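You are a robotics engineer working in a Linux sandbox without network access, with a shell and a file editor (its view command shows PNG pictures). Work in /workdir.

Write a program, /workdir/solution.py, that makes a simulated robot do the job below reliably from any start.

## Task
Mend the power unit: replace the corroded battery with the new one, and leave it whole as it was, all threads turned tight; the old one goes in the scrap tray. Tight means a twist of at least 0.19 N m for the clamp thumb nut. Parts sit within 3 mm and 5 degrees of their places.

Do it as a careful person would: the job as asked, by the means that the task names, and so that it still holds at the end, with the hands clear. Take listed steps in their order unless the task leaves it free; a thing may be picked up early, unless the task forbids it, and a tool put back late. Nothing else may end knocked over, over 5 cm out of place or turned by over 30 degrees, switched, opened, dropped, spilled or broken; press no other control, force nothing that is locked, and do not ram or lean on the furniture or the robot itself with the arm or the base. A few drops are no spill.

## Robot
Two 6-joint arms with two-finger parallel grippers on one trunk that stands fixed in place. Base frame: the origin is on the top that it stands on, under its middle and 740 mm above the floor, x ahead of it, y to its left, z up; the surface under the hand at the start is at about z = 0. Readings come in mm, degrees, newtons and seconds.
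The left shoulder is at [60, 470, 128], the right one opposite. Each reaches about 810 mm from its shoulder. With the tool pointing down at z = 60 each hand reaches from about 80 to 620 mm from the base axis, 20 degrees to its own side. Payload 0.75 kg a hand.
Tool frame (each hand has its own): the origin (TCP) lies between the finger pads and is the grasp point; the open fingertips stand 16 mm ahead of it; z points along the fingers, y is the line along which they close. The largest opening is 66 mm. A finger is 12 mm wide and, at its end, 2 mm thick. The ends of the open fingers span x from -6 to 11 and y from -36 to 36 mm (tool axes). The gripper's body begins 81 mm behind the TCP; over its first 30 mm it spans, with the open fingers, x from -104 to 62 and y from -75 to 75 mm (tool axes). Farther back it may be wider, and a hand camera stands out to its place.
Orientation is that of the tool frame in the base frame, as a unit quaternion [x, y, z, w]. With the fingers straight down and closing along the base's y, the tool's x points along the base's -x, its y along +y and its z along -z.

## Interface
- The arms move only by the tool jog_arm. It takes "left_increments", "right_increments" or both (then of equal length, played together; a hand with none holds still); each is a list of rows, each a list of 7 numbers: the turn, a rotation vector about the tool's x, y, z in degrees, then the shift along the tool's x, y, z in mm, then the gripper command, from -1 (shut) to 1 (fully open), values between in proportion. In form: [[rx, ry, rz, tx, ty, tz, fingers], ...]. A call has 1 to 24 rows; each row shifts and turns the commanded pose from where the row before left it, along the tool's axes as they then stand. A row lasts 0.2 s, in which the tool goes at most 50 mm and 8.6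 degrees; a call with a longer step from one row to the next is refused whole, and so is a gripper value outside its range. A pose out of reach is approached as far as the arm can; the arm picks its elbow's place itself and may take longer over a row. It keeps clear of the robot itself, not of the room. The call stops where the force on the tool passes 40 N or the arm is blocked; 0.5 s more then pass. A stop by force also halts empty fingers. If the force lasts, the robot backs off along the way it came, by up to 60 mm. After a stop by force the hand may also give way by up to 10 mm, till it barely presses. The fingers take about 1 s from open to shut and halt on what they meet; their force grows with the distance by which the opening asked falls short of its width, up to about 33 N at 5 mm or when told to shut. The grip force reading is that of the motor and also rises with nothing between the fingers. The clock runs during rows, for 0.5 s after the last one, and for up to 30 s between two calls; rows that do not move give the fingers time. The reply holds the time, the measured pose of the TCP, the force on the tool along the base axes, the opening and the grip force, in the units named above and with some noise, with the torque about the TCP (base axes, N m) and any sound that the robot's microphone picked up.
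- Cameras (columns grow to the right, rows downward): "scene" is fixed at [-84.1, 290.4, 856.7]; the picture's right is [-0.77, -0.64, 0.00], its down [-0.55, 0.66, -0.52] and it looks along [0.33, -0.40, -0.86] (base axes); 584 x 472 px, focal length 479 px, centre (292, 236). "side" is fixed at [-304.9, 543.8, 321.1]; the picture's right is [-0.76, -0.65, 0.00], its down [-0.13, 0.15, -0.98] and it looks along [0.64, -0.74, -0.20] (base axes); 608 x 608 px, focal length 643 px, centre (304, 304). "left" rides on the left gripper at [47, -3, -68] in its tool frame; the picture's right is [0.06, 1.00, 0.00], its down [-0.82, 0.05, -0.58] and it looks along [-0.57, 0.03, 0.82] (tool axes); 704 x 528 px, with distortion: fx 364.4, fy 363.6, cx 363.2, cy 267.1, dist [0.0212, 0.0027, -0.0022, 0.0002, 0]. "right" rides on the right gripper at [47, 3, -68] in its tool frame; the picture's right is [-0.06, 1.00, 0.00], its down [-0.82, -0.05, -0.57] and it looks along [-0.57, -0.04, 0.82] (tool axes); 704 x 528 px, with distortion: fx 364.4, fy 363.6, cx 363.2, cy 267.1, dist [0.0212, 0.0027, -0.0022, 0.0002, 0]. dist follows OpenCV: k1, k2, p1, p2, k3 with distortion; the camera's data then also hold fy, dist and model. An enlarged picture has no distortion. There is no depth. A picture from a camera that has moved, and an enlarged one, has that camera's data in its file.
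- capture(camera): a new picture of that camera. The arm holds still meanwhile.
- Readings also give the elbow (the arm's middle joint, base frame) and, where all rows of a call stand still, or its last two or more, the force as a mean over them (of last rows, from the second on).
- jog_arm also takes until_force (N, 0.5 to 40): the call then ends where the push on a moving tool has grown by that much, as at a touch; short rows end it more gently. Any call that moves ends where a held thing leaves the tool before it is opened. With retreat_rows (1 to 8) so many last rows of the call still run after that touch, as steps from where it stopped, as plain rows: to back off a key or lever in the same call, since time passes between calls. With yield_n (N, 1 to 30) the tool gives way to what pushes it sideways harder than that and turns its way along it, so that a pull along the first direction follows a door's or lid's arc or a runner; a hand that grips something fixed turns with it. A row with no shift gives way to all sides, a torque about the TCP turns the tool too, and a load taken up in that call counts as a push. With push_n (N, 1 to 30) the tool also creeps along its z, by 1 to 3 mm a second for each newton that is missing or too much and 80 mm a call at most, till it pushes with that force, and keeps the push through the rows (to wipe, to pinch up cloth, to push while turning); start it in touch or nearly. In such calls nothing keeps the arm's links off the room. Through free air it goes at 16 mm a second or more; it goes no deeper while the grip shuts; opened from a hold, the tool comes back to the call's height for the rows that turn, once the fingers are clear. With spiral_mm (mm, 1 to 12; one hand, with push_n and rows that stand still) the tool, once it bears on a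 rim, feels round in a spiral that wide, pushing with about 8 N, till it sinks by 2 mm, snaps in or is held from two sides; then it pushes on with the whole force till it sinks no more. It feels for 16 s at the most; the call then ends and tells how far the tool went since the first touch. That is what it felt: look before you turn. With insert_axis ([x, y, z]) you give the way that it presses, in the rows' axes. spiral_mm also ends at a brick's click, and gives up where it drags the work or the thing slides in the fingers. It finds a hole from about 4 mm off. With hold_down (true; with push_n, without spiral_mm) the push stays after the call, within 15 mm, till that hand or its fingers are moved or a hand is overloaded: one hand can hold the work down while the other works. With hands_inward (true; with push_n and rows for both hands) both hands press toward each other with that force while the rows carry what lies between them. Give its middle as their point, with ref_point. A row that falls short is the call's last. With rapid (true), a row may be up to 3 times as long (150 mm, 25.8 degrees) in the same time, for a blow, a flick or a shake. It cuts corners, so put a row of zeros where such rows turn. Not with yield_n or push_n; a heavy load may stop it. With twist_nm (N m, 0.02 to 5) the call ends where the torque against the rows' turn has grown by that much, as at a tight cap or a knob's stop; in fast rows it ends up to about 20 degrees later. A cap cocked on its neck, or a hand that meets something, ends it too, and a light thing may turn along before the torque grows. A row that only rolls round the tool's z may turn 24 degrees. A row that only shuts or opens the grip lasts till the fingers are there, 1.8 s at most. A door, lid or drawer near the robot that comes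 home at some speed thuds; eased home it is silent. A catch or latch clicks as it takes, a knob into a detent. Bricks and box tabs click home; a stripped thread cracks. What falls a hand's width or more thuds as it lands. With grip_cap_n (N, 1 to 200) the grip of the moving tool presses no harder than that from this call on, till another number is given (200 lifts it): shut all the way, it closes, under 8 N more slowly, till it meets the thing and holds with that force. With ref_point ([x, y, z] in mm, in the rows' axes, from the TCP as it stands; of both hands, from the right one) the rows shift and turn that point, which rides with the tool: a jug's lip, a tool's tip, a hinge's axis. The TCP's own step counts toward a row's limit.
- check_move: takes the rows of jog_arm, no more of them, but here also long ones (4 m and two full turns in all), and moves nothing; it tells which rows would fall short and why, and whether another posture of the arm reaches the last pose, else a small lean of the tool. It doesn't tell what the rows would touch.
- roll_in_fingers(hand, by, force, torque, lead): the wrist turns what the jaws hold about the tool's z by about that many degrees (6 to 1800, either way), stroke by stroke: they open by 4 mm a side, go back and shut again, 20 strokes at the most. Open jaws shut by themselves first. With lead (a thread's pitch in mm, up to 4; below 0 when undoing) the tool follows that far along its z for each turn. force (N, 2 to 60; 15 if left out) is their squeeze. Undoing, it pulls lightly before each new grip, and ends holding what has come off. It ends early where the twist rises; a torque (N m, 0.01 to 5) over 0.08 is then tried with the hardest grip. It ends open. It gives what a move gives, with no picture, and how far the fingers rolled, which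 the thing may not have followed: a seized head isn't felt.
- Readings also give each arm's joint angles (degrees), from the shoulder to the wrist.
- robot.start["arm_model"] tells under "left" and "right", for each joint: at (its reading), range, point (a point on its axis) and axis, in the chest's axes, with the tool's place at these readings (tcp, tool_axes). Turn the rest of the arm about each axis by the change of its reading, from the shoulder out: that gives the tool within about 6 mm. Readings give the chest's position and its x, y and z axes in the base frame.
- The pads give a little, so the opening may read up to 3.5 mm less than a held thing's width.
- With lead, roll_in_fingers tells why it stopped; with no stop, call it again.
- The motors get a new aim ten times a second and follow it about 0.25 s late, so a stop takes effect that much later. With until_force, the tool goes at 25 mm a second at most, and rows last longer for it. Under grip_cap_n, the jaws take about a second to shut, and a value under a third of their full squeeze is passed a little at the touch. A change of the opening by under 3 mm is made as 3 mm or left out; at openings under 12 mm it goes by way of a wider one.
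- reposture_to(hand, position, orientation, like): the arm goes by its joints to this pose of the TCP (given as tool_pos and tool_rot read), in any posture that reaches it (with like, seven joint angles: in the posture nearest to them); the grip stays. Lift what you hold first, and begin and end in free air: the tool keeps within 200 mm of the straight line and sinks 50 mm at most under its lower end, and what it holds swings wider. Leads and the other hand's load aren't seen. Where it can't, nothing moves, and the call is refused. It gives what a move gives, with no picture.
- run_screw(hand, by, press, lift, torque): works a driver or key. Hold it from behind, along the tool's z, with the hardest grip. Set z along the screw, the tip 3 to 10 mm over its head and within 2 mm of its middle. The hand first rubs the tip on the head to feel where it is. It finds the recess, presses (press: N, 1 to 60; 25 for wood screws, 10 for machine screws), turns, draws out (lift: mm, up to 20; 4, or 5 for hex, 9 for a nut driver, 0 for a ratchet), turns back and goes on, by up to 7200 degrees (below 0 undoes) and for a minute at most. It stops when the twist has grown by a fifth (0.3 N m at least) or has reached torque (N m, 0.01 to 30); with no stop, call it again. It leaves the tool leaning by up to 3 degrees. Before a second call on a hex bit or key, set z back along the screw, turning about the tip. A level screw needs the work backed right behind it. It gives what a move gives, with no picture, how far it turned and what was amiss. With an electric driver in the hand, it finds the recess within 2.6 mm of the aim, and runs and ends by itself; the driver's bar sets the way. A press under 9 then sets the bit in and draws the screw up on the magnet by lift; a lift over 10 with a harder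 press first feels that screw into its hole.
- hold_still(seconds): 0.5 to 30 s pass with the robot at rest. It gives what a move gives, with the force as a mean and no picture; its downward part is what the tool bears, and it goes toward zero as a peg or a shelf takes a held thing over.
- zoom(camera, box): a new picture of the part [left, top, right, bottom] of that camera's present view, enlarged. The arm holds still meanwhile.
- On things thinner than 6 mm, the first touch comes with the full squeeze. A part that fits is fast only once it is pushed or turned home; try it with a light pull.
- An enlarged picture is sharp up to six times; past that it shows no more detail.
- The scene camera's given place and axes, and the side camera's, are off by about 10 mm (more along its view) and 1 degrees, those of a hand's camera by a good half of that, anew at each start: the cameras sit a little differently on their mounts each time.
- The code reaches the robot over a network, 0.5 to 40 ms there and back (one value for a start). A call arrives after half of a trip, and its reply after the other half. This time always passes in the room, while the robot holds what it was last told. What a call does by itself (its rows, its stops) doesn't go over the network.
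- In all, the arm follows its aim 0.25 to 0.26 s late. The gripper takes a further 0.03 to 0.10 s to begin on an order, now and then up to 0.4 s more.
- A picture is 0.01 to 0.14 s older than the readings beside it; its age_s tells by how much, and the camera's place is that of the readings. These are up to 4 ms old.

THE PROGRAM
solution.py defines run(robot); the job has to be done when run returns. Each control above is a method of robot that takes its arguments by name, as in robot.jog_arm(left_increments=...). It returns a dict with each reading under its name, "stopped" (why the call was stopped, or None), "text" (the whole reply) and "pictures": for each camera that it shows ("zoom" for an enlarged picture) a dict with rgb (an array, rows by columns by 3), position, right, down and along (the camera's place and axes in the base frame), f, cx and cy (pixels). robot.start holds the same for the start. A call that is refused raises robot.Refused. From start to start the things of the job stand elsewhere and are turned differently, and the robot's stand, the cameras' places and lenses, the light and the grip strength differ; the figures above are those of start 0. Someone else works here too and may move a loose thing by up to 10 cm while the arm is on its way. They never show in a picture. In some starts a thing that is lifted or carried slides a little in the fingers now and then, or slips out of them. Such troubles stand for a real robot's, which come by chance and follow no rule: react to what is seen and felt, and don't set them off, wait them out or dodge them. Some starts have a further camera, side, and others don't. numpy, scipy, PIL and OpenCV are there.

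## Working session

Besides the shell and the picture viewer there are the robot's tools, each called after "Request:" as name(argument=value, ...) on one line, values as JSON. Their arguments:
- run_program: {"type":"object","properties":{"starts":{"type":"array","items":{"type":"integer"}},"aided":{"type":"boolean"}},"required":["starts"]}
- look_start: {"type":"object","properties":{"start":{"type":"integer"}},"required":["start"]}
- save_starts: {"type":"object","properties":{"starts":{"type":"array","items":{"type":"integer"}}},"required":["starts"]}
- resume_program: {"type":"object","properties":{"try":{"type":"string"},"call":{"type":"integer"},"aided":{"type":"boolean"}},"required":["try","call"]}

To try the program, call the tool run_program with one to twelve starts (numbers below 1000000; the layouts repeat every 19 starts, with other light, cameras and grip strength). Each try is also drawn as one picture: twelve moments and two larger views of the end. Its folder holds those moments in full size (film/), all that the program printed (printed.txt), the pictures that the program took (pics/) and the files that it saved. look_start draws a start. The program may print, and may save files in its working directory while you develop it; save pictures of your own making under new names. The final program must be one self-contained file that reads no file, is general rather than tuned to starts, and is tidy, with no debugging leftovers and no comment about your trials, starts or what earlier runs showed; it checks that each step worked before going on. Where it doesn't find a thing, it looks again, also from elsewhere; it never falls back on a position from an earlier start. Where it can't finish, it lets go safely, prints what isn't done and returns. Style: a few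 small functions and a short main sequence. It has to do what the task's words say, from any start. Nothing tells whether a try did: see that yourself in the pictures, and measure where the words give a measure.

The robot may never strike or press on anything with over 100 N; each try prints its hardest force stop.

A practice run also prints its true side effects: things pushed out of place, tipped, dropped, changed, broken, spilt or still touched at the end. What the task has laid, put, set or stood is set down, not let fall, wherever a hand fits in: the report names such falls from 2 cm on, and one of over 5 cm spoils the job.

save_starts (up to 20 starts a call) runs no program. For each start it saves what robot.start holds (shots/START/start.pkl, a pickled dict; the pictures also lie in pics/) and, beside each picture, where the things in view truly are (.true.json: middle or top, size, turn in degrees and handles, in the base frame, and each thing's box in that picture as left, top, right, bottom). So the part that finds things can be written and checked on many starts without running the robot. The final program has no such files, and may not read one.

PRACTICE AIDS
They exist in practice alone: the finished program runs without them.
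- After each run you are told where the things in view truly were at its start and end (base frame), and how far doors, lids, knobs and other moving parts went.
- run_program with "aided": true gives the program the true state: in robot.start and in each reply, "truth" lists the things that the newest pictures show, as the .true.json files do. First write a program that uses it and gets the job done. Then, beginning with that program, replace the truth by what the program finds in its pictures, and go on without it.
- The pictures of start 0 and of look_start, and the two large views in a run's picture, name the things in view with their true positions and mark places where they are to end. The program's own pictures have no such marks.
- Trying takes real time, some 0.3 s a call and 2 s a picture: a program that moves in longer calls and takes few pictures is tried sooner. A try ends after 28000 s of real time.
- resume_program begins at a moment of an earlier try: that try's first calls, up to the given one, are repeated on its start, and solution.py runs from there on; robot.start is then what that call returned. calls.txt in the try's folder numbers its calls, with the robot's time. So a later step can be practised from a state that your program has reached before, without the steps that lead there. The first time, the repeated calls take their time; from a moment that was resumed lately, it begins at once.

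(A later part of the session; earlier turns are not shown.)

Request:
run_program(starts=[89,90,91,92,93,94,95,96,97,98,99,100])

```text
start 89: the program ran to its end; ended at 1168 s after 799 calls; force stops 0; side effects: none; picture: runs/078_start89/film.png
truly, at the start (base frame, mm): new battery middle [314.0, 183.0, 28.0], turned 135.0 degrees; battery clamp bar middle [263.0, -80.0, 64.0], turned -90.0 degrees; clamp thumb nut middle [263.0, -12.0, 75.0], turned -90.0 degrees; clamp thumb nut middle [263.0, -148.0, 75.0], turned -90.0 degrees; battery connector middle [292.0, -80.0, 72.0], turned -90.0 degrees; corroded battery middle [263.0, -80.0, 35.0], turned -90.0 degrees; scrap tray top [301.0, -340.0, 4.0], turned -90.0 degrees; lock power unit middle [291.0, -50.0, 39.0], turned -90.0 degrees; scrap tray middle [301.0, -340.0, 15.0], turned -90.0 degrees; leaflet middle [640.0, 18.0, 133.0], turned -97.0 degrees
truly, at the end (base frame, mm): new battery middle [263.0, -80.0, 34.0], turned -90.0 degrees; battery clamp bar middle [262.0, -79.0, 64.0], turned -90.0 degrees; clamp thumb nut middle [263.0, -12.0, 75.0], turned 8.0 degrees; clamp thumb nut middle [262.0, -148.0, 75.0], turned 6.0 degrees; battery connector middle [291.0, -80.0, 72.0], turned -91.0 degrees; corroded battery middle [303.0, -344.0, 32.0], turned -90.0 degrees; scrap tray top [301.0, -340.0, 4.0], turned -90.0 degrees; scrap tray middle [301.0, -340.0, 15.0], turned -90.0 degrees

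start 90: the program ran to its end; ended at 1146 s after 748 calls; force stops 0; side effects: none; picture: runs/078_start90/film.png
truly, at the start (base frame, mm): new battery middle [394.0, 125.0, 28.0], turned -9.0 degrees; battery clamp bar middle [263.0, -130.0, 64.0], turned -90.0 degrees; clamp thumb nut middle [263.0, -62.0, 75.0], turned -90.0 degrees; clamp thumb nut middle [263.0, -198.0, 75.0], turned -90.0 degrees; battery connector middle [292.0, -130.0, 72.0], turned -90.0 degrees; corroded battery middle [263.0, -130.0, 35.0], turned -90.0 degrees; scrap tray top [301.0, -390.0, 4.0], turned -90.0 degrees; lock power unit middle [291.0, -100.0, 39.0], turned -90.0 degrees; scrap tray middle [301.0, -390.0, 15.0], turned -90.0 degrees; leaflet middle [591.0, -236.0, 133.0], turned -75.0 degrees
truly, at the end (base frame, mm): new battery middle [262.0, -130.0, 34.0], turned -90.0 degrees; battery clamp bar middle [263.0, -129.0, 64.0], turned -90.0 degrees; clamp thumb nut middle [263.0, -62.0, 75.0], turned -149.0 degrees; clamp thumb nut middle [262.0, -198.0, 75.0], turned 17.0 degrees; battery connector middle [292.0, -130.0, 72.0], turned -90.0 degrees; corroded battery middle [305.0, -388.0, 32.0], turned 89.0 degrees; scrap tray top [301.0, -390.0, 4.0], turned -90.0 degrees; scrap tray middle [301.0, -390.0, 15.0], turned -90.0 degrees; leaflet middle [591.0, -236.0, 133.0], turned -75.0 degrees; terminal block middle [636.0, 480.0, 8.0], turned -83.0 degrees
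Trouble: the new battery is not where it was thought to be

start 91: the program ran to its end; ended at 1206 s after 790 calls; force stops 0; side effects: none; picture: runs/078_start91/film.png
truly, at the start (base frame, mm): new battery middle [398.0, 220.0, 28.0], turned 93.0 degrees; battery clamp bar middle [263.0, -130.0, 64.0], turned -90.0 degrees; clamp thumb nut middle [263.0, -62.0, 75.0], turned -90.0 degrees; clamp thumb nut middle [263.0, -198.0, 75.0], turned -90.0 degrees; battery connector middle [292.0, -130.0, 72.0], turned -90.0 degrees; corroded battery middle [263.0, -130.0, 35.0], turned -90.0 degrees; scrap tray top [301.0, -390.0, 4.0], turned -90.0 degrees; lock power unit middle [291.0, -100.0, 39.0], turned -90.0 degrees; scrap tray middle [301.0, -390.0, 15.0], turned -90.0 degrees; leaflet middle [574.0, -145.0, 133.0], turned -105.0 degrees
truly, at the end (base frame, mm): new battery middle [263.0, -130.0, 34.0], turned -90.0 degrees; battery clamp bar middle [263.0, -129.0, 64.0], turned -90.0 degrees; clamp thumb nut middle [263.0, -62.0, 75.0], turned -165.0 degrees; clamp thumb nut middle [262.0, -198.0, 75.0], turned -11.0 degrees; battery connector middle [292.0, -130.0, 72.0], turned -90.0 degrees; corroded battery middle [304.0, -391.0, 32.0], turned -90.0 degrees; scrap tray top [301.0, -390.0, 4.0], turned -90.0 degrees; scrap tray middle [301.0, -390.0, 15.0], turned -90.0 degrees

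start 92: the program ran to its end; ended at 1297 s after 864 calls; force stops 0; side effects: none; picture: runs/078_start92/film.png
truly, at the start (base frame, mm): new battery middle [389.0, 221.0, 28.0], turned -83.0 degrees; battery clamp bar middle [213.0, 20.0, 64.0], turned -90.0 degrees; clamp thumb nut middle [213.0, 88.0, 75.0], turned -90.0 degrees; clamp thumb nut middle [213.0, -48.0, 75.0], turned -90.0 degrees; battery connector middle [242.0, 20.0, 72.0], turned -90.0 degrees; corroded battery middle [213.0, 20.0, 35.0], turned -90.0 degrees; scrap tray top [251.0, -240.0, 4.0], turned -90.0 degrees; leaflet middle [522.0, -68.0, 133.0], turned -84.0 degrees; scrap tray middle [251.0, -240.0, 15.0], turned -90.0 degrees; lock power unit middle [241.0, 50.0, 39.0], turned -90.0 degrees
truly, at the end (base frame, mm): new battery middle [212.0, 21.0, 34.0], turned -91.0 degrees; battery clamp bar middle [212.0, 21.0, 64.0], turned -91.0 degrees; clamp thumb nut middle [212.0, 89.0, 75.0], turned 38.0 degrees; clamp thumb nut middle [211.0, -47.0, 75.0], turned 14.0 degrees; battery connector middle [241.0, 20.0, 72.0], turned -90.0 degrees; corroded battery middle [255.0, -241.0, 32.0], turned -90.0 degrees; scrap tray top [251.0, -240.0, 4.0], turned -90.0 degrees; scrap tray middle [251.0, -240.0, 15.0], turned -90.0 degrees; terminal block middle [586.0, 630.0, 8.0], turned -83.0 degrees; sealed screw tub middle [646.0, 530.0, 32.0], turned -86.0 degrees; product box middle [646.0, -470.0, 30.0], turned -93.0 degrees
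Trouble: the connector is not where it was thought to be

start 93: the program ran to its end; ended at 1335 s after 879 calls; force stops 0; side effects: none; picture: runs/078_start93/film.png
truly, at the start (base frame, mm): new battery middle [419.0, 191.0, 28.0], turned 157.0 degrees; battery clamp bar middle [263.0, -30.0, 64.0], turned -90.0 degrees; clamp thumb nut middle [263.0, 38.0, 75.0], turned -90.0 degrees; clamp thumb nut middle [263.0, -98.0, 75.0], turned -90.0 degrees; battery connector middle [292.0, -30.0, 72.0], turned -90.0 degrees; corroded battery middle [263.0, -30.0, 35.0], turned -90.0 degrees; scrap tray top [301.0, -290.0, 4.0], turned -90.0 degrees; lock power unit middle [291.0, 0.0, 39.0], turned -90.0 degrees; scrap tray middle [301.0, -290.0, 15.0], turned -90.0 degrees; leaflet middle [576.0, -97.0, 133.0], turned -90.0 degrees
truly, at the end (base frame, mm): new battery middle [263.0, -29.0, 34.0], turned -90.0 degrees; battery clamp bar middle [263.0, -30.0, 64.0], turned -91.0 degrees; clamp thumb nut middle [263.0, 38.0, 75.0], turned -12.0 degrees; clamp thumb nut middle [263.0, -98.0, 75.0], turned -7.0 degrees; battery connector middle [292.0, -30.0, 72.0], turned -90.0 degrees; corroded battery middle [307.0, -289.0, 32.0], turned -90.0 degrees; scrap tray top [301.0, -290.0, 4.0], turned -90.0 degrees; scrap tray middle [301.0, -290.0, 15.0], turned -90.0 degrees
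Trouble: the part has slipped out of the fingers

start 94: the program ran to its end; ended at 1178 s after 783 calls; force stops 0; side effects: none; picture: runs/078_start94/film.png
truly, at the start (base frame, mm): new battery middle [204.0, 162.0, 28.0], turned -125.0 degrees; battery clamp bar middle [213.0, -80.0, 64.0], turned -90.0 degrees; clamp thumb nut middle [213.0, -12.0, 75.0], turned -90.0 degrees; clamp thumb nut middle [213.0, -148.0, 75.0], turned -90.0 degrees; battery connector middle [242.0, -80.0, 72.0], turned -90.0 degrees; corroded battery middle [213.0, -80.0, 35.0], turned -90.0 degrees; scrap tray top [251.0, -340.0, 4.0], turned -90.0 degrees; leaflet middle [491.0, 61.0, 133.0], turned -84.0 degrees; lock power unit middle [241.0, -50.0, 39.0], turned -90.0 degrees; scrap tray middle [251.0, -340.0, 15.0], turned -90.0 degrees; product box middle [646.0, -570.0, 30.0], turned -93.0 degrees
truly, at the end (base frame, mm): new battery middle [213.0, -79.0, 34.0], turned -90.0 degrees; battery clamp bar middle [213.0, -79.0, 64.0], turned -90.0 degrees; clamp thumb nut middle [213.0, -12.0, 75.0], turned 15.0 degrees; clamp thumb nut middle [212.0, -148.0, 75.0], turned 16.0 degrees; battery connector middle [242.0, -80.0, 72.0], turned -90.0 degrees; corroded battery middle [249.0, -338.0, 32.0], turned 90.0 degrees; scrap tray top [251.0, -340.0, 4.0], turned -90.0 degrees; scrap tray middle [251.0, -340.0, 15.0], turned -90.0 degrees; product box middle [646.0, -570.0, 30.0], turned -93.0 degrees
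Trouble: the clamp bar is not where it was thought to be

start 95: the program ran to its end; ended at 1210 s after 802 calls; force stops 0; side effects: none; picture: runs/078_start95/film.png
truly, at the start (base frame, mm): new battery middle [218.0, 176.0, 28.0], turned 94.0 degrees; battery clamp bar middle [213.0, -80.0, 64.0], turned -90.0 degrees; clamp thumb nut middle [213.0, -12.0, 75.0], turned -90.0 degrees; clamp thumb nut middle [213.0, -148.0, 75.0], turned -90.0 degrees; battery connector middle [242.0, -80.0, 72.0], turned -90.0 degrees; corroded battery middle [213.0, -80.0, 35.0], turned -90.0 degrees; scrap tray top [251.0, -340.0, 4.0], turned -90.0 degrees; leaflet middle [501.0, -3.0, 133.0], turned -98.0 degrees; lock power unit middle [241.0, -50.0, 39.0], turned -90.0 degrees; scrap tray middle [251.0, -340.0, 15.0], turned -90.0 degrees; product box middle [646.0, -570.0, 30.0], turned -93.0 degrees
truly, at the end (base frame, mm): new battery middle [212.0, -80.0, 34.0], turned -90.0 degrees; battery clamp bar middle [213.0, -80.0, 64.0], turned -90.0 degrees; clamp thumb nut middle [213.0, -12.0, 75.0], turned 52.0 degrees; clamp thumb nut middle [212.0, -148.0, 75.0], turned 7.0 degrees; battery connector middle [242.0, -80.0, 72.0], turned -91.0 degrees; corroded battery middle [250.0, -341.0, 32.0], turned 90.0 degrees; scrap tray top [251.0, -340.0, 4.0], turned -90.0 degrees; scrap tray middle [251.0, -340.0, 15.0], turned -90.0 degrees; terminal block middle [586.0, 530.0, 8.0], turned -83.0 degrees; sealed screw tub middle [646.0, 430.0, 32.0], turned -86.0 degrees
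Trouble: the part has slipped out of the fingers

start 96: the program ran to its end; ended at 1160 s after 776 calls; force stops 0; side effects: none; picture: runs/078_start96/film.png
truly, at the start (base frame, mm): new battery middle [435.0, 88.0, 28.0], turned 110.0 degrees; battery clamp bar middle [263.0, -80.0, 64.0], turned -90.0 degrees; clamp thumb nut middle [263.0, -12.0, 75.0], turned -90.0 degrees; clamp thumb nut middle [263.0, -148.0, 75.0], turned -90.0 degrees; battery connector middle [292.0, -80.0, 72.0], turned -90.0 degrees; corroded battery middle [263.0, -80.0, 35.0], turned -90.0 degrees; scrap tray top [301.0, -340.0, 4.0], turned -90.0 degrees; lock power unit middle [291.0, -50.0, 39.0], turned -90.0 degrees; scrap tray middle [301.0, -340.0, 15.0], turned -90.0 degrees; leaflet middle [643.0, -8.0, 133.0], turned -89.0 degrees
truly, at the end (base frame, mm): new battery middle [261.0, -80.0, 34.0], turned -91.0 degrees; battery clamp bar middle [261.0, -80.0, 64.0], turned -90.0 degrees; clamp thumb nut middle [262.0, -13.0, 75.0], turned 12.0 degrees; clamp thumb nut middle [260.0, -149.0, 75.0], turned 15.0 degrees; battery connector middle [290.0, -81.0, 72.0], turned -91.0 degrees; corroded battery middle [304.0, -336.0, 32.0], turned 90.0 degrees; scrap tray top [301.0, -340.0, 4.0], turned -90.0 degrees; scrap tray middle [301.0, -340.0, 15.0], turned -90.0 degrees

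start 97: the program ran to its end; ended at 1208 s after 806 calls; force stops 0; side effects: none; picture: runs/078_start97/film.png
truly, at the start (base frame, mm): new battery middle [262.0, 190.0, 28.0], turned 36.0 degrees; battery clamp bar middle [213.0, -80.0, 64.0], turned -90.0 degrees; clamp thumb nut middle [213.0, -12.0, 75.0], turned -90.0 degrees; clamp thumb nut middle [213.0, -148.0, 75.0], turned -90.0 degrees; battery connector middle [242.0, -80.0, 72.0], turned -90.0 degrees; corroded battery middle [213.0, -80.0, 35.0], turned -90.0 degrees; scrap tray top [251.0, -340.0, 4.0], turned -90.0 degrees; lock power unit middle [241.0, -50.0, 39.0], turned -90.0 degrees; leaflet middle [567.0, 17.0, 133.0], turned -85.0 degrees; scrap tray middle [251.0, -340.0, 15.0], turned -90.0 degrees
truly, at the end (base frame, mm): new battery middle [213.0, -80.0, 34.0], turned -90.0 degrees; battery clamp bar middle [212.0, -79.0, 64.0], turned -90.0 degrees; clamp thumb nut middle [213.0, -12.0, 75.0], turned 44.0 degrees; clamp thumb nut middle [212.0, -148.0, 75.0], turned -170.0 degrees; battery connector middle [242.0, -80.0, 72.0], turned -90.0 degrees; corroded battery middle [251.0, -339.0, 32.0], turned 90.0 degrees; scrap tray top [251.0, -340.0, 4.0], turned -90.0 degrees; scrap tray middle [251.0, -340.0, 15.0], turned -90.0 degrees; product box middle [646.0, -570.0, 30.0], turned -93.0 degrees

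start 98: the program ran to its end; ended at 1143 s after 759 calls; force stops 0; side effects: none; picture: runs/078_start98/film.png
truly, at the start (base frame, mm): new battery middle [385.0, 121.0, 28.0], turned -28.0 degrees; battery clamp bar middle [263.0, -130.0, 64.0], turned -90.0 degrees; clamp thumb nut middle [263.0, -62.0, 75.0], turned -90.0 degrees; clamp thumb nut middle [263.0, -198.0, 75.0], turned -90.0 degrees; battery connector middle [292.0, -130.0, 72.0], turned -90.0 degrees; corroded battery middle [263.0, -130.0, 35.0], turned -90.0 degrees; scrap tray top [301.0, -390.0, 4.0], turned -90.0 degrees; terminal block middle [636.0, 480.0, 8.0], turned -83.0 degrees; scrap tray middle [301.0, -390.0, 15.0], turned -90.0 degrees; sealed screw tub middle [696.0, 380.0, 32.0], turned -86.0 degrees; lock power unit middle [291.0, -100.0, 39.0], turned -90.0 degrees; leaflet middle [586.0, -113.0, 133.0], turned -100.0 degrees
truly, at the end (base frame, mm): new battery middle [263.0, -129.0, 34.0], turned -90.0 degrees; battery clamp bar middle [263.0, -129.0, 64.0], turned -90.0 degrees; clamp thumb nut middle [263.0, -62.0, 75.0], turned -136.0 degrees; clamp thumb nut middle [262.0, -198.0, 75.0], turned 19.0 degrees; battery connector middle [292.0, -130.0, 72.0], turned -90.0 degrees; corroded battery middle [300.0, -389.0, 32.0], turned 90.0 degrees; scrap tray top [301.0, -390.0, 4.0], turned -90.0 degrees; scrap tray middle [301.0, -390.0, 15.0], turned -90.0 degrees

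start 99: the program ran to its end; ended at 1225 s after 801 calls; force stops 0; side effects: none; picture: runs/078_start99/film.png
truly, at the start (base frame, mm): new battery middle [397.0, 210.0, 28.0], turned -33.0 degrees; battery clamp bar middle [263.0, -30.0, 64.0], turned -90.0 degrees; clamp thumb nut middle [263.0, 38.0, 75.0], turned -90.0 degrees; clamp thumb nut middle [263.0, -98.0, 75.0], turned -90.0 degrees; battery connector middle [292.0, -30.0, 72.0], turned -90.0 degrees; corroded battery middle [263.0, -30.0, 35.0], turned -90.0 degrees; scrap tray top [301.0, -290.0, 4.0], turned -90.0 degrees; scrap tray middle [301.0, -290.0, 15.0], turned -90.0 degrees; lock power unit middle [291.0, 0.0, 39.0], turned -90.0 degrees; leaflet middle [597.0, -112.0, 133.0], turned -94.0 degrees
truly, at the end (base frame, mm): new battery middle [263.0, -29.0, 34.0], turned -90.0 degrees; battery clamp bar middle [264.0, -30.0, 64.0], turned -90.0 degrees; clamp thumb nut middle [263.0, 38.0, 75.0], turned 36.0 degrees; clamp thumb nut middle [263.0, -98.0, 75.0], turned -176.0 degrees; battery connector middle [292.0, -30.0, 72.0], turned -90.0 degrees; corroded battery middle [303.0, -289.0, 32.0], turned 91.0 degrees; scrap tray top [301.0, -290.0, 4.0], turned -90.0 degrees; scrap tray middle [301.0, -290.0, 15.0], turned -90.0 degrees

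start 100: the program ran to its end; ended at 1088 s after 723 calls; force stops 0; side effects: none; picture: runs/078_start100/film.png
truly, at the start (base frame, mm): new battery middle [202.0, 155.0, 28.0], turned -169.0 degrees; battery clamp bar middle [213.0, -80.0, 64.0], turned -90.0 degrees; clamp thumb nut middle [213.0, -12.0, 75.0], turned -90.0 degrees; clamp thumb nut middle [213.0, -148.0, 75.0], turned -90.0 degrees; battery connector middle [242.0, -80.0, 72.0], turned -90.0 degrees; corroded battery middle [213.0, -80.0, 35.0], turned -90.0 degrees; scrap tray top [251.0, -340.0, 4.0], turned -90.0 degrees; scrap tray middle [251.0, -340.0, 15.0], turned -90.0 degrees; terminal block middle [586.0, 530.0, 8.0], turned -83.0 degrees; sealed screw tub middle [646.0, 430.0, 32.0], turned -86.0 degrees; product box middle [646.0, -570.0, 30.0], turned -93.0 degrees; lock power unit middle [241.0, -50.0, 39.0], turned -90.0 degrees
truly, at the end (base frame, mm): new battery middle [212.0, -81.0, 34.0], turned -90.0 degrees; battery clamp bar middle [212.0, -81.0, 64.0], turned -90.0 degrees; clamp thumb nut middle [213.0, -12.0, 75.0], turned 44.0 degrees; clamp thumb nut middle [212.0, -148.0, 75.0], turned 20.0 degrees; battery connector middle [242.0, -80.0, 72.0], turned -90.0 degrees; corroded battery middle [251.0, -341.0, 32.0], turned 90.0 degrees; scrap tray top [251.0, -340.0, 4.0], turned -90.0 degrees; scrap tray middle [251.0, -340.0, 15.0], turned -90.0 degrees; terminal block middle [586.0, 530.0, 8.0], turned -83.0 degrees
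```

```bash
cd /workdir; ls runs/078_start90 runs/078_start90/film | tr '\n' ' '; echo; python3 - <<'E'
import cv2,glob,numpy as np
ims=[]
for s in range(89,101):
    im=cv2.imread(f'/workdir/runs/078_start{s}/film.png')[620:1000,70:570]
    im=cv2.resize(im,None,fx=.62,fy=.62,interpolation=cv2.INTER_AREA); cv2.putText(im,str(s),(4,16),0,.6,(0,255,255),2); ims.append(im)
cv2.imwrite('/tmp/a.png',np.vstack([np.hstack(ims[i:i+4]) for i in (0,4,8)]))
E
```

```text
runs/078_start90: calls.txt film film.png pics printed.txt solution.py  runs/078_start90/film: 00_0s.png 01_34s.png 02_94s.png 03_131s.png 04_192s.png 05_266s.png 06_411s.png 07_567s.png 08_697s.png 09_818s.png 10_1005s.png 11_1146s.png 
```

View /tmp/a.png

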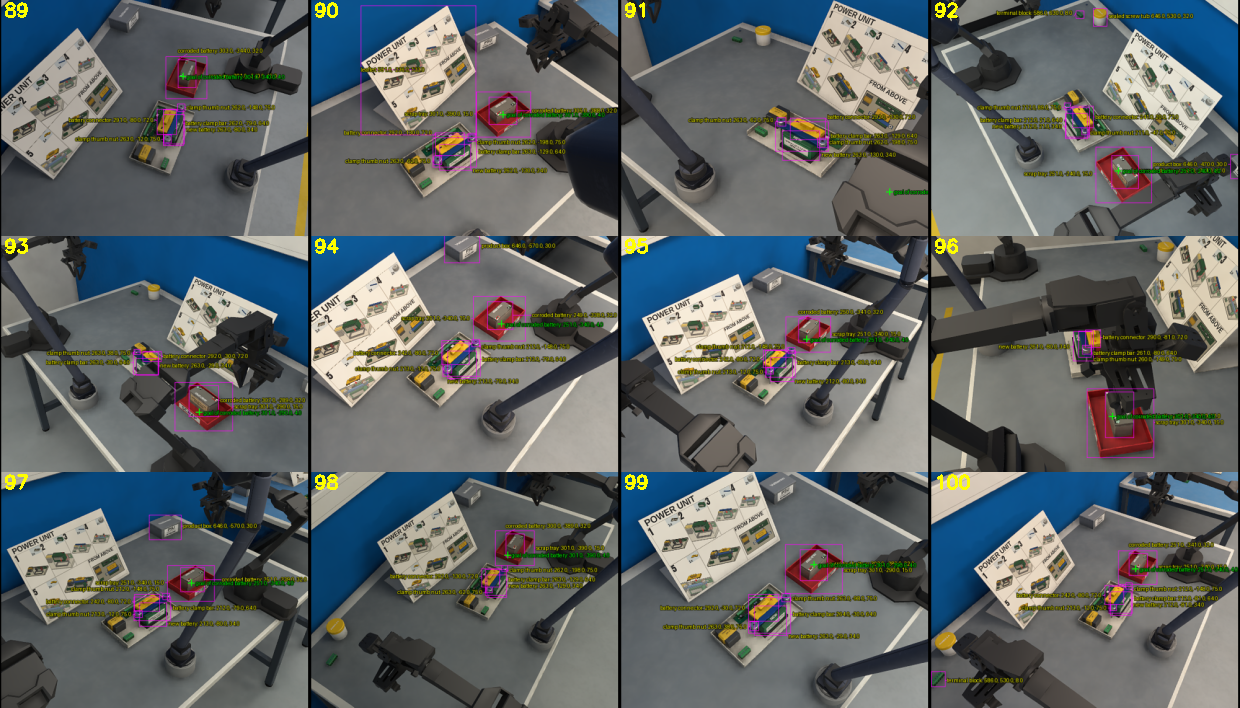

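Request:
run_program(starts=[101,102,103,104,105,106,107])

```text
start 101: the program ran to its end; ended at 1109 s after 740 calls; force stops 0; side effects: none; picture: runs/079_start101/film.png
truly, at the start (base frame, mm): new battery middle [333.0, 220.0, 28.0], turned -152.0 degrees; battery clamp bar middle [263.0, -130.0, 64.0], turned -90.0 degrees; clamp thumb nut middle [263.0, -62.0, 75.0], turned -90.0 degrees; clamp thumb nut middle [263.0, -198.0, 75.0], turned -90.0 degrees; battery connector middle [292.0, -130.0, 72.0], turned -90.0 degrees; corroded battery middle [263.0, -130.0, 35.0], turned -90.0 degrees; scrap tray top [301.0, -390.0, 4.0], turned -90.0 degrees; scrap tray middle [301.0, -390.0, 15.0], turned -90.0 degrees; leaflet middle [584.0, -224.0, 133.0], turned -76.0 degrees; terminal block middle [636.0, 480.0, 8.0], turned -83.0 degrees; sealed screw tub middle [696.0, 380.0, 32.0], turned -86.0 degrees; lock power unit middle [291.0, -100.0, 39.0], turned -90.0 degrees
truly, at the end (base frame, mm): new battery middle [263.0, -131.0, 34.0], turned -90.0 degrees; battery clamp bar middle [263.0, -130.0, 64.0], turned -90.0 degrees; clamp thumb nut middle [263.0, -62.0, 75.0], turned -166.0 degrees; clamp thumb nut middle [263.0, -198.0, 75.0], turned 24.0 degrees; battery connector middle [292.0, -130.0, 72.0], turned -90.0 degrees; corroded battery middle [301.0, -389.0, 32.0], turned 90.0 degrees; scrap tray top [301.0, -390.0, 4.0], turned -90.0 degrees; scrap tray middle [301.0, -390.0, 15.0], turned -90.0 degrees; leaflet middle [584.0, -224.0, 133.0], turned -76.0 degrees

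start 102: the program ran to its end; ended at 1219 s after 790 calls; force stops 0; side effects: none; picture: runs/079_start102/film.png
truly, at the start (base frame, mm): new battery middle [249.0, 99.0, 28.0], turned 137.0 degrees; battery clamp bar middle [213.0, -180.0, 64.0], turned -90.0 degrees; clamp thumb nut middle [213.0, -112.0, 75.0], turned -90.0 degrees; clamp thumb nut middle [213.0, -248.0, 75.0], turned -90.0 degrees; battery connector middle [242.0, -180.0, 72.0], turned -90.0 degrees; corroded battery middle [213.0, -180.0, 35.0], turned -90.0 degrees; scrap tray top [251.0, -440.0, 4.0], turned -90.0 degrees; scrap tray middle [251.0, -440.0, 15.0], turned -90.0 degrees; terminal block middle [586.0, 430.0, 8.0], turned -83.0 degrees; sealed screw tub middle [646.0, 330.0, 32.0], turned -86.0 degrees; leaflet middle [524.0, -150.0, 133.0], turned -94.0 degrees; lock power unit middle [241.0, -150.0, 39.0], turned -90.0 degrees
truly, at the end (base frame, mm): new battery middle [212.0, -180.0, 34.0], turned -90.0 degrees; battery clamp bar middle [212.0, -181.0, 64.0], turned -90.0 degrees; clamp thumb nut middle [212.0, -112.0, 75.0], turned 7.0 degrees; clamp thumb nut middle [212.0, -248.0, 75.0], turned 11.0 degrees; battery connector middle [242.0, -180.0, 72.0], turned -90.0 degrees; corroded battery middle [254.0, -441.0, 32.0], turned 90.0 degrees; scrap tray top [251.0, -440.0, 4.0], turned -90.0 degrees; scrap tray middle [251.0, -440.0, 15.0], turned -90.0 degrees; terminal block middle [586.0, 430.0, 8.0], turned -83.0 degrees; lock power unit middle [240.0, -150.0, 39.0], turned -90.0 degrees; leaflet middle [524.0, -150.0, 133.0], turned -94.0 degrees
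Trouble: the new battery is not where it was thought to be

start 103: the program ran to its end; ended at 1212 s after 776 calls; force stops 0; side effects: none; picture: runs/079_start103/film.png
truly, at the start (base frame, mm): new battery middle [317.0, 179.0, 28.0], turned 3.0 degrees; battery clamp bar middle [263.0, -30.0, 64.0], turned -90.0 degrees; clamp thumb nut middle [263.0, 38.0, 75.0], turned -90.0 degrees; clamp thumb nut middle [263.0, -98.0, 75.0], turned -90.0 degrees; battery connector middle [292.0, -30.0, 72.0], turned -90.0 degrees; corroded battery middle [263.0, -30.0, 35.0], turned -90.0 degrees; scrap tray top [301.0, -290.0, 4.0], turned -90.0 degrees; lock power unit middle [291.0, 0.0, 39.0], turned -90.0 degrees; leaflet middle [529.0, -107.0, 133.0], turned -76.0 degrees; scrap tray middle [301.0, -290.0, 15.0], turned -90.0 degrees
truly, at the end (base frame, mm): new battery middle [263.0, -30.0, 34.0], turned -90.0 degrees; battery clamp bar middle [263.0, -31.0, 64.0], turned -90.0 degrees; clamp thumb nut middle [263.0, 38.0, 75.0], turned 26.0 degrees; clamp thumb nut middle [262.0, -98.0, 75.0], turned 4.0 degrees; battery connector middle [292.0, -30.0, 72.0], turned -90.0 degrees; corroded battery middle [305.0, -292.0, 32.0], turned -91.0 degrees; scrap tray top [301.0, -290.0, 4.0], turned -90.0 degrees; scrap tray middle [301.0, -290.0, 15.0], turned -90.0 degrees
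Trouble: the part has slipped out of the fingers

start 104: the program ran to its end; ended at 1103 s after 730 calls; force stops 0; side effects: none; picture: runs/079_start104/film.png
truly, at the start (base frame, mm): new battery middle [351.0, 178.0, 28.0], turned 91.0 degrees; battery clamp bar middle [263.0, -130.0, 64.0], turned -90.0 degrees; clamp thumb nut middle [263.0, -62.0, 75.0], turned -90.0 degrees; clamp thumb nut middle [263.0, -198.0, 75.0], turned -90.0 degrees; battery connector middle [292.0, -130.0, 72.0], turned -90.0 degrees; corroded battery middle [263.0, -130.0, 35.0], turned -90.0 degrees; scrap tray top [301.0, -390.0, 4.0], turned -90.0 degrees; lock power unit middle [291.0, -100.0, 39.0], turned -90.0 degrees; leaflet middle [603.0, -56.0, 133.0], turned -107.0 degrees; scrap tray middle [301.0, -390.0, 15.0], turned -90.0 degrees
truly, at the end (base frame, mm): new battery middle [263.0, -129.0, 34.0], turned -90.0 degrees; battery clamp bar middle [262.0, -130.0, 64.0], turned -90.0 degrees; clamp thumb nut middle [263.0, -62.0, 75.0], turned -145.0 degrees; clamp thumb nut middle [262.0, -198.0, 75.0], turned -1.0 degrees; battery connector middle [292.0, -130.0, 72.0], turned -90.0 degrees; corroded battery middle [302.0, -389.0, 32.0], turned 90.0 degrees; scrap tray top [301.0, -390.0, 4.0], turned -90.0 degrees; scrap tray middle [301.0, -390.0, 15.0], turned -90.0 degrees; terminal block middle [636.0, 480.0, 8.0], turned -83.0 degrees

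start 105: the program ran to its end; ended at 1063 s after 697 calls; force stops 0; side effects: none; picture: runs/079_start105/film.png
truly, at the start (base frame, mm): new battery middle [341.0, 100.0, 28.0], turned 102.0 degrees; battery clamp bar middle [263.0, -180.0, 64.0], turned -90.0 degrees; clamp thumb nut middle [263.0, -112.0, 75.0], turned -90.0 degrees; clamp thumb nut middle [263.0, -248.0, 75.0], turned -90.0 degrees; battery connector middle [292.0, -180.0, 72.0], turned -90.0 degrees; corroded battery middle [263.0, -180.0, 35.0], turned -90.0 degrees; scrap tray top [301.0, -440.0, 4.0], turned -90.0 degrees; scrap tray middle [301.0, -440.0, 15.0], turned -90.0 degrees; terminal block middle [636.0, 430.0, 8.0], turned -83.0 degrees; leaflet middle [543.0, -189.0, 133.0], turned -91.0 degrees; lock power unit middle [291.0, -150.0, 39.0], turned -90.0 degrees; sealed screw tub middle [696.0, 330.0, 32.0], turned -86.0 degrees
truly, at the end (base frame, mm): new battery middle [262.0, -181.0, 34.0], turned -90.0 degrees; battery clamp bar middle [263.0, -180.0, 64.0], turned -90.0 degrees; clamp thumb nut middle [262.0, -112.0, 75.0], turned 30.0 degrees; clamp thumb nut middle [263.0, -248.0, 75.0], turned 17.0 degrees; battery connector middle [292.0, -180.0, 72.0], turned -90.0 degrees; corroded battery middle [304.0, -438.0, 32.0], turned -89.0 degrees; scrap tray middle [301.0, -440.0, 15.0], turned -90.0 degrees; lock power unit middle [290.0, -150.0, 39.0], turned -90.0 degrees; leaflet middle [543.0, -189.0, 133.0], turned -91.0 degrees

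start 106: the program ran to its end; ended at 1131 s after 724 calls; force stops 0; side effects: none; picture: runs/079_start106/film.png
truly, at the start (base frame, mm): new battery middle [166.0, 110.0, 28.0], turned -77.0 degrees; battery clamp bar middle [213.0, -180.0, 64.0], turned -90.0 degrees; clamp thumb nut middle [213.0, -112.0, 75.0], turned -90.0 degrees; clamp thumb nut middle [213.0, -248.0, 75.0], turned -90.0 degrees; battery connector middle [242.0, -180.0, 72.0], turned -90.0 degrees; corroded battery middle [213.0, -180.0, 35.0], turned -90.0 degrees; scrap tray top [251.0, -440.0, 4.0], turned -90.0 degrees; terminal block middle [586.0, 430.0, 8.0], turned -83.0 degrees; sealed screw tub middle [646.0, 330.0, 32.0], turned -86.0 degrees; scrap tray middle [251.0, -440.0, 15.0], turned -90.0 degrees; leaflet middle [497.0, -245.0, 133.0], turned -99.0 degrees
truly, at the end (base frame, mm): new battery middle [212.0, -180.0, 34.0], turned -90.0 degrees; battery clamp bar middle [213.0, -181.0, 64.0], turned -90.0 degrees; clamp thumb nut middle [212.0, -112.0, 75.0], turned 27.0 degrees; clamp thumb nut middle [212.0, -248.0, 75.0], turned 17.0 degrees; battery connector middle [242.0, -180.0, 72.0], turned -90.0 degrees; corroded battery middle [252.0, -441.0, 32.0], turned 90.0 degrees; scrap tray top [251.0, -440.0, 4.0], turned -90.0 degrees; scrap tray middle [251.0, -440.0, 15.0], turned -90.0 degrees; leaflet middle [497.0, -245.0, 133.0], turned -99.0 degrees; terminal block middle [586.0, 430.0, 8.0], turned -83.0 degrees; lock power unit middle [240.0, -150.0, 39.0], turned -90.0 degrees
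Trouble: the new battery is not where it was thought to be

start 107: the program ran to its end; ended at 1284 s after 827 calls; force stops 0; side effects: none; picture: runs/079_start107/film.png
truly, at the start (base frame, mm): new battery middle [122.0, 203.0, 28.0], turned -137.0 degrees; battery clamp bar middle [163.0, -30.0, 64.0], turned -90.0 degrees; clamp thumb nut middle [163.0, 38.0, 75.0], turned -90.0 degrees; clamp thumb nut middle [163.0, -98.0, 75.0], turned -90.0 degrees; battery connector middle [192.0, -30.0, 72.0], turned -90.0 degrees; corroded battery middle [163.0, -30.0, 35.0], turned -90.0 degrees; scrap tray top [201.0, -290.0, 4.0], turned -90.0 degrees; leaflet middle [473.0, 38.0, 133.0], turned -77.0 degrees; lock power unit middle [191.0, 0.0, 39.0], turned -90.0 degrees; scrap tray middle [201.0, -290.0, 15.0], turned -90.0 degrees; product box middle [596.0, -520.0, 30.0], turned -93.0 degrees
truly, at the end (base frame, mm): new battery middle [163.0, -31.0, 34.0], turned -90.0 degrees; battery clamp bar middle [163.0, -31.0, 64.0], turned -90.0 degrees; clamp thumb nut middle [163.0, 38.0, 75.0], turned 7.0 degrees; clamp thumb nut middle [163.0, -98.0, 75.0], turned 10.0 degrees; battery connector middle [192.0, -31.0, 72.0], turned -90.0 degrees; corroded battery middle [201.0, -295.0, 32.0], turned -89.0 degrees; scrap tray top [201.0, -290.0, 4.0], turned -90.0 degrees; scrap tray middle [201.0, -290.0, 15.0], turned -90.0 degrees; product box middle [596.0, -520.0, 30.0], turned -93.0 degrees
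```

```bash
cd /workdir; md5sum solution.py runs/07[89]_*/solution.py | awk '{print $1}' | sort | uniq -c; grep -H . runs/07[89]_*/printed.txt | sed 's#runs/##; s#/printed.txt##'; grep -il -E 'crack|thud' runs/07[89]_*/calls.txt; tail -32 solution.py
```

```text
     20 c31e15c130279cafbe99a64357053942
078_start90:Trouble: the new battery is not where it was thought to be
078_start92:Trouble: the connector is not where it was thought to be
078_start93:Trouble: the part has slipped out of the fingers
078_start94:Trouble: the clamp bar is not where it was thought to be
078_start95:Trouble: the part has slipped out of the fingers
079_start102:Trouble: the new battery is not where it was thought to be
079_start103:Trouble: the part has slipped out of the fingers
079_start106:Trouble: the new battery is not where it was thought to be


def plan(bench):
    right, left = bench.nuts
    return [("look the job over", survey),
            ("get the new battery ready", fetch, bench.new),
            ("pull the connector", take_out, bench.connector),
            ("undo the right nut", take_out, right),
            ("undo the left nut", take_out, left),
            ("lift off the clamp bar", take_out, bench.bar),
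            ("put the old battery in the tray", scrap, bench.old),
            ("clear the unit", clear_unit),
            ("fit the new battery", put_in, bench.new),
            ("fit the clamp bar", put_in, bench.bar),
            ("run on the left nut", put_in, left),
            ("run on the right nut", put_in, right),
            ("snug the right nut", tighten, right, SNUG),
            ("tighten the left nut", tighten, left, TIGHT),
            ("tighten the right nut", tighten, right, TIGHT),
            ("check the left nut", tighten, left, TIGHT),
            ("plug in the connector", put_in, bench.connector),
            ("take the hands away", Bench.use, None)]


def run(robot):
    bench = Bench(robot)
    steps = plan(bench)
    while steps and persist(bench, *steps[0][1:]):
        steps.pop(0)
    if steps:
        persist(bench, free_hands)
        print("Not done:", "; ".join(step[0] for step in steps))
```

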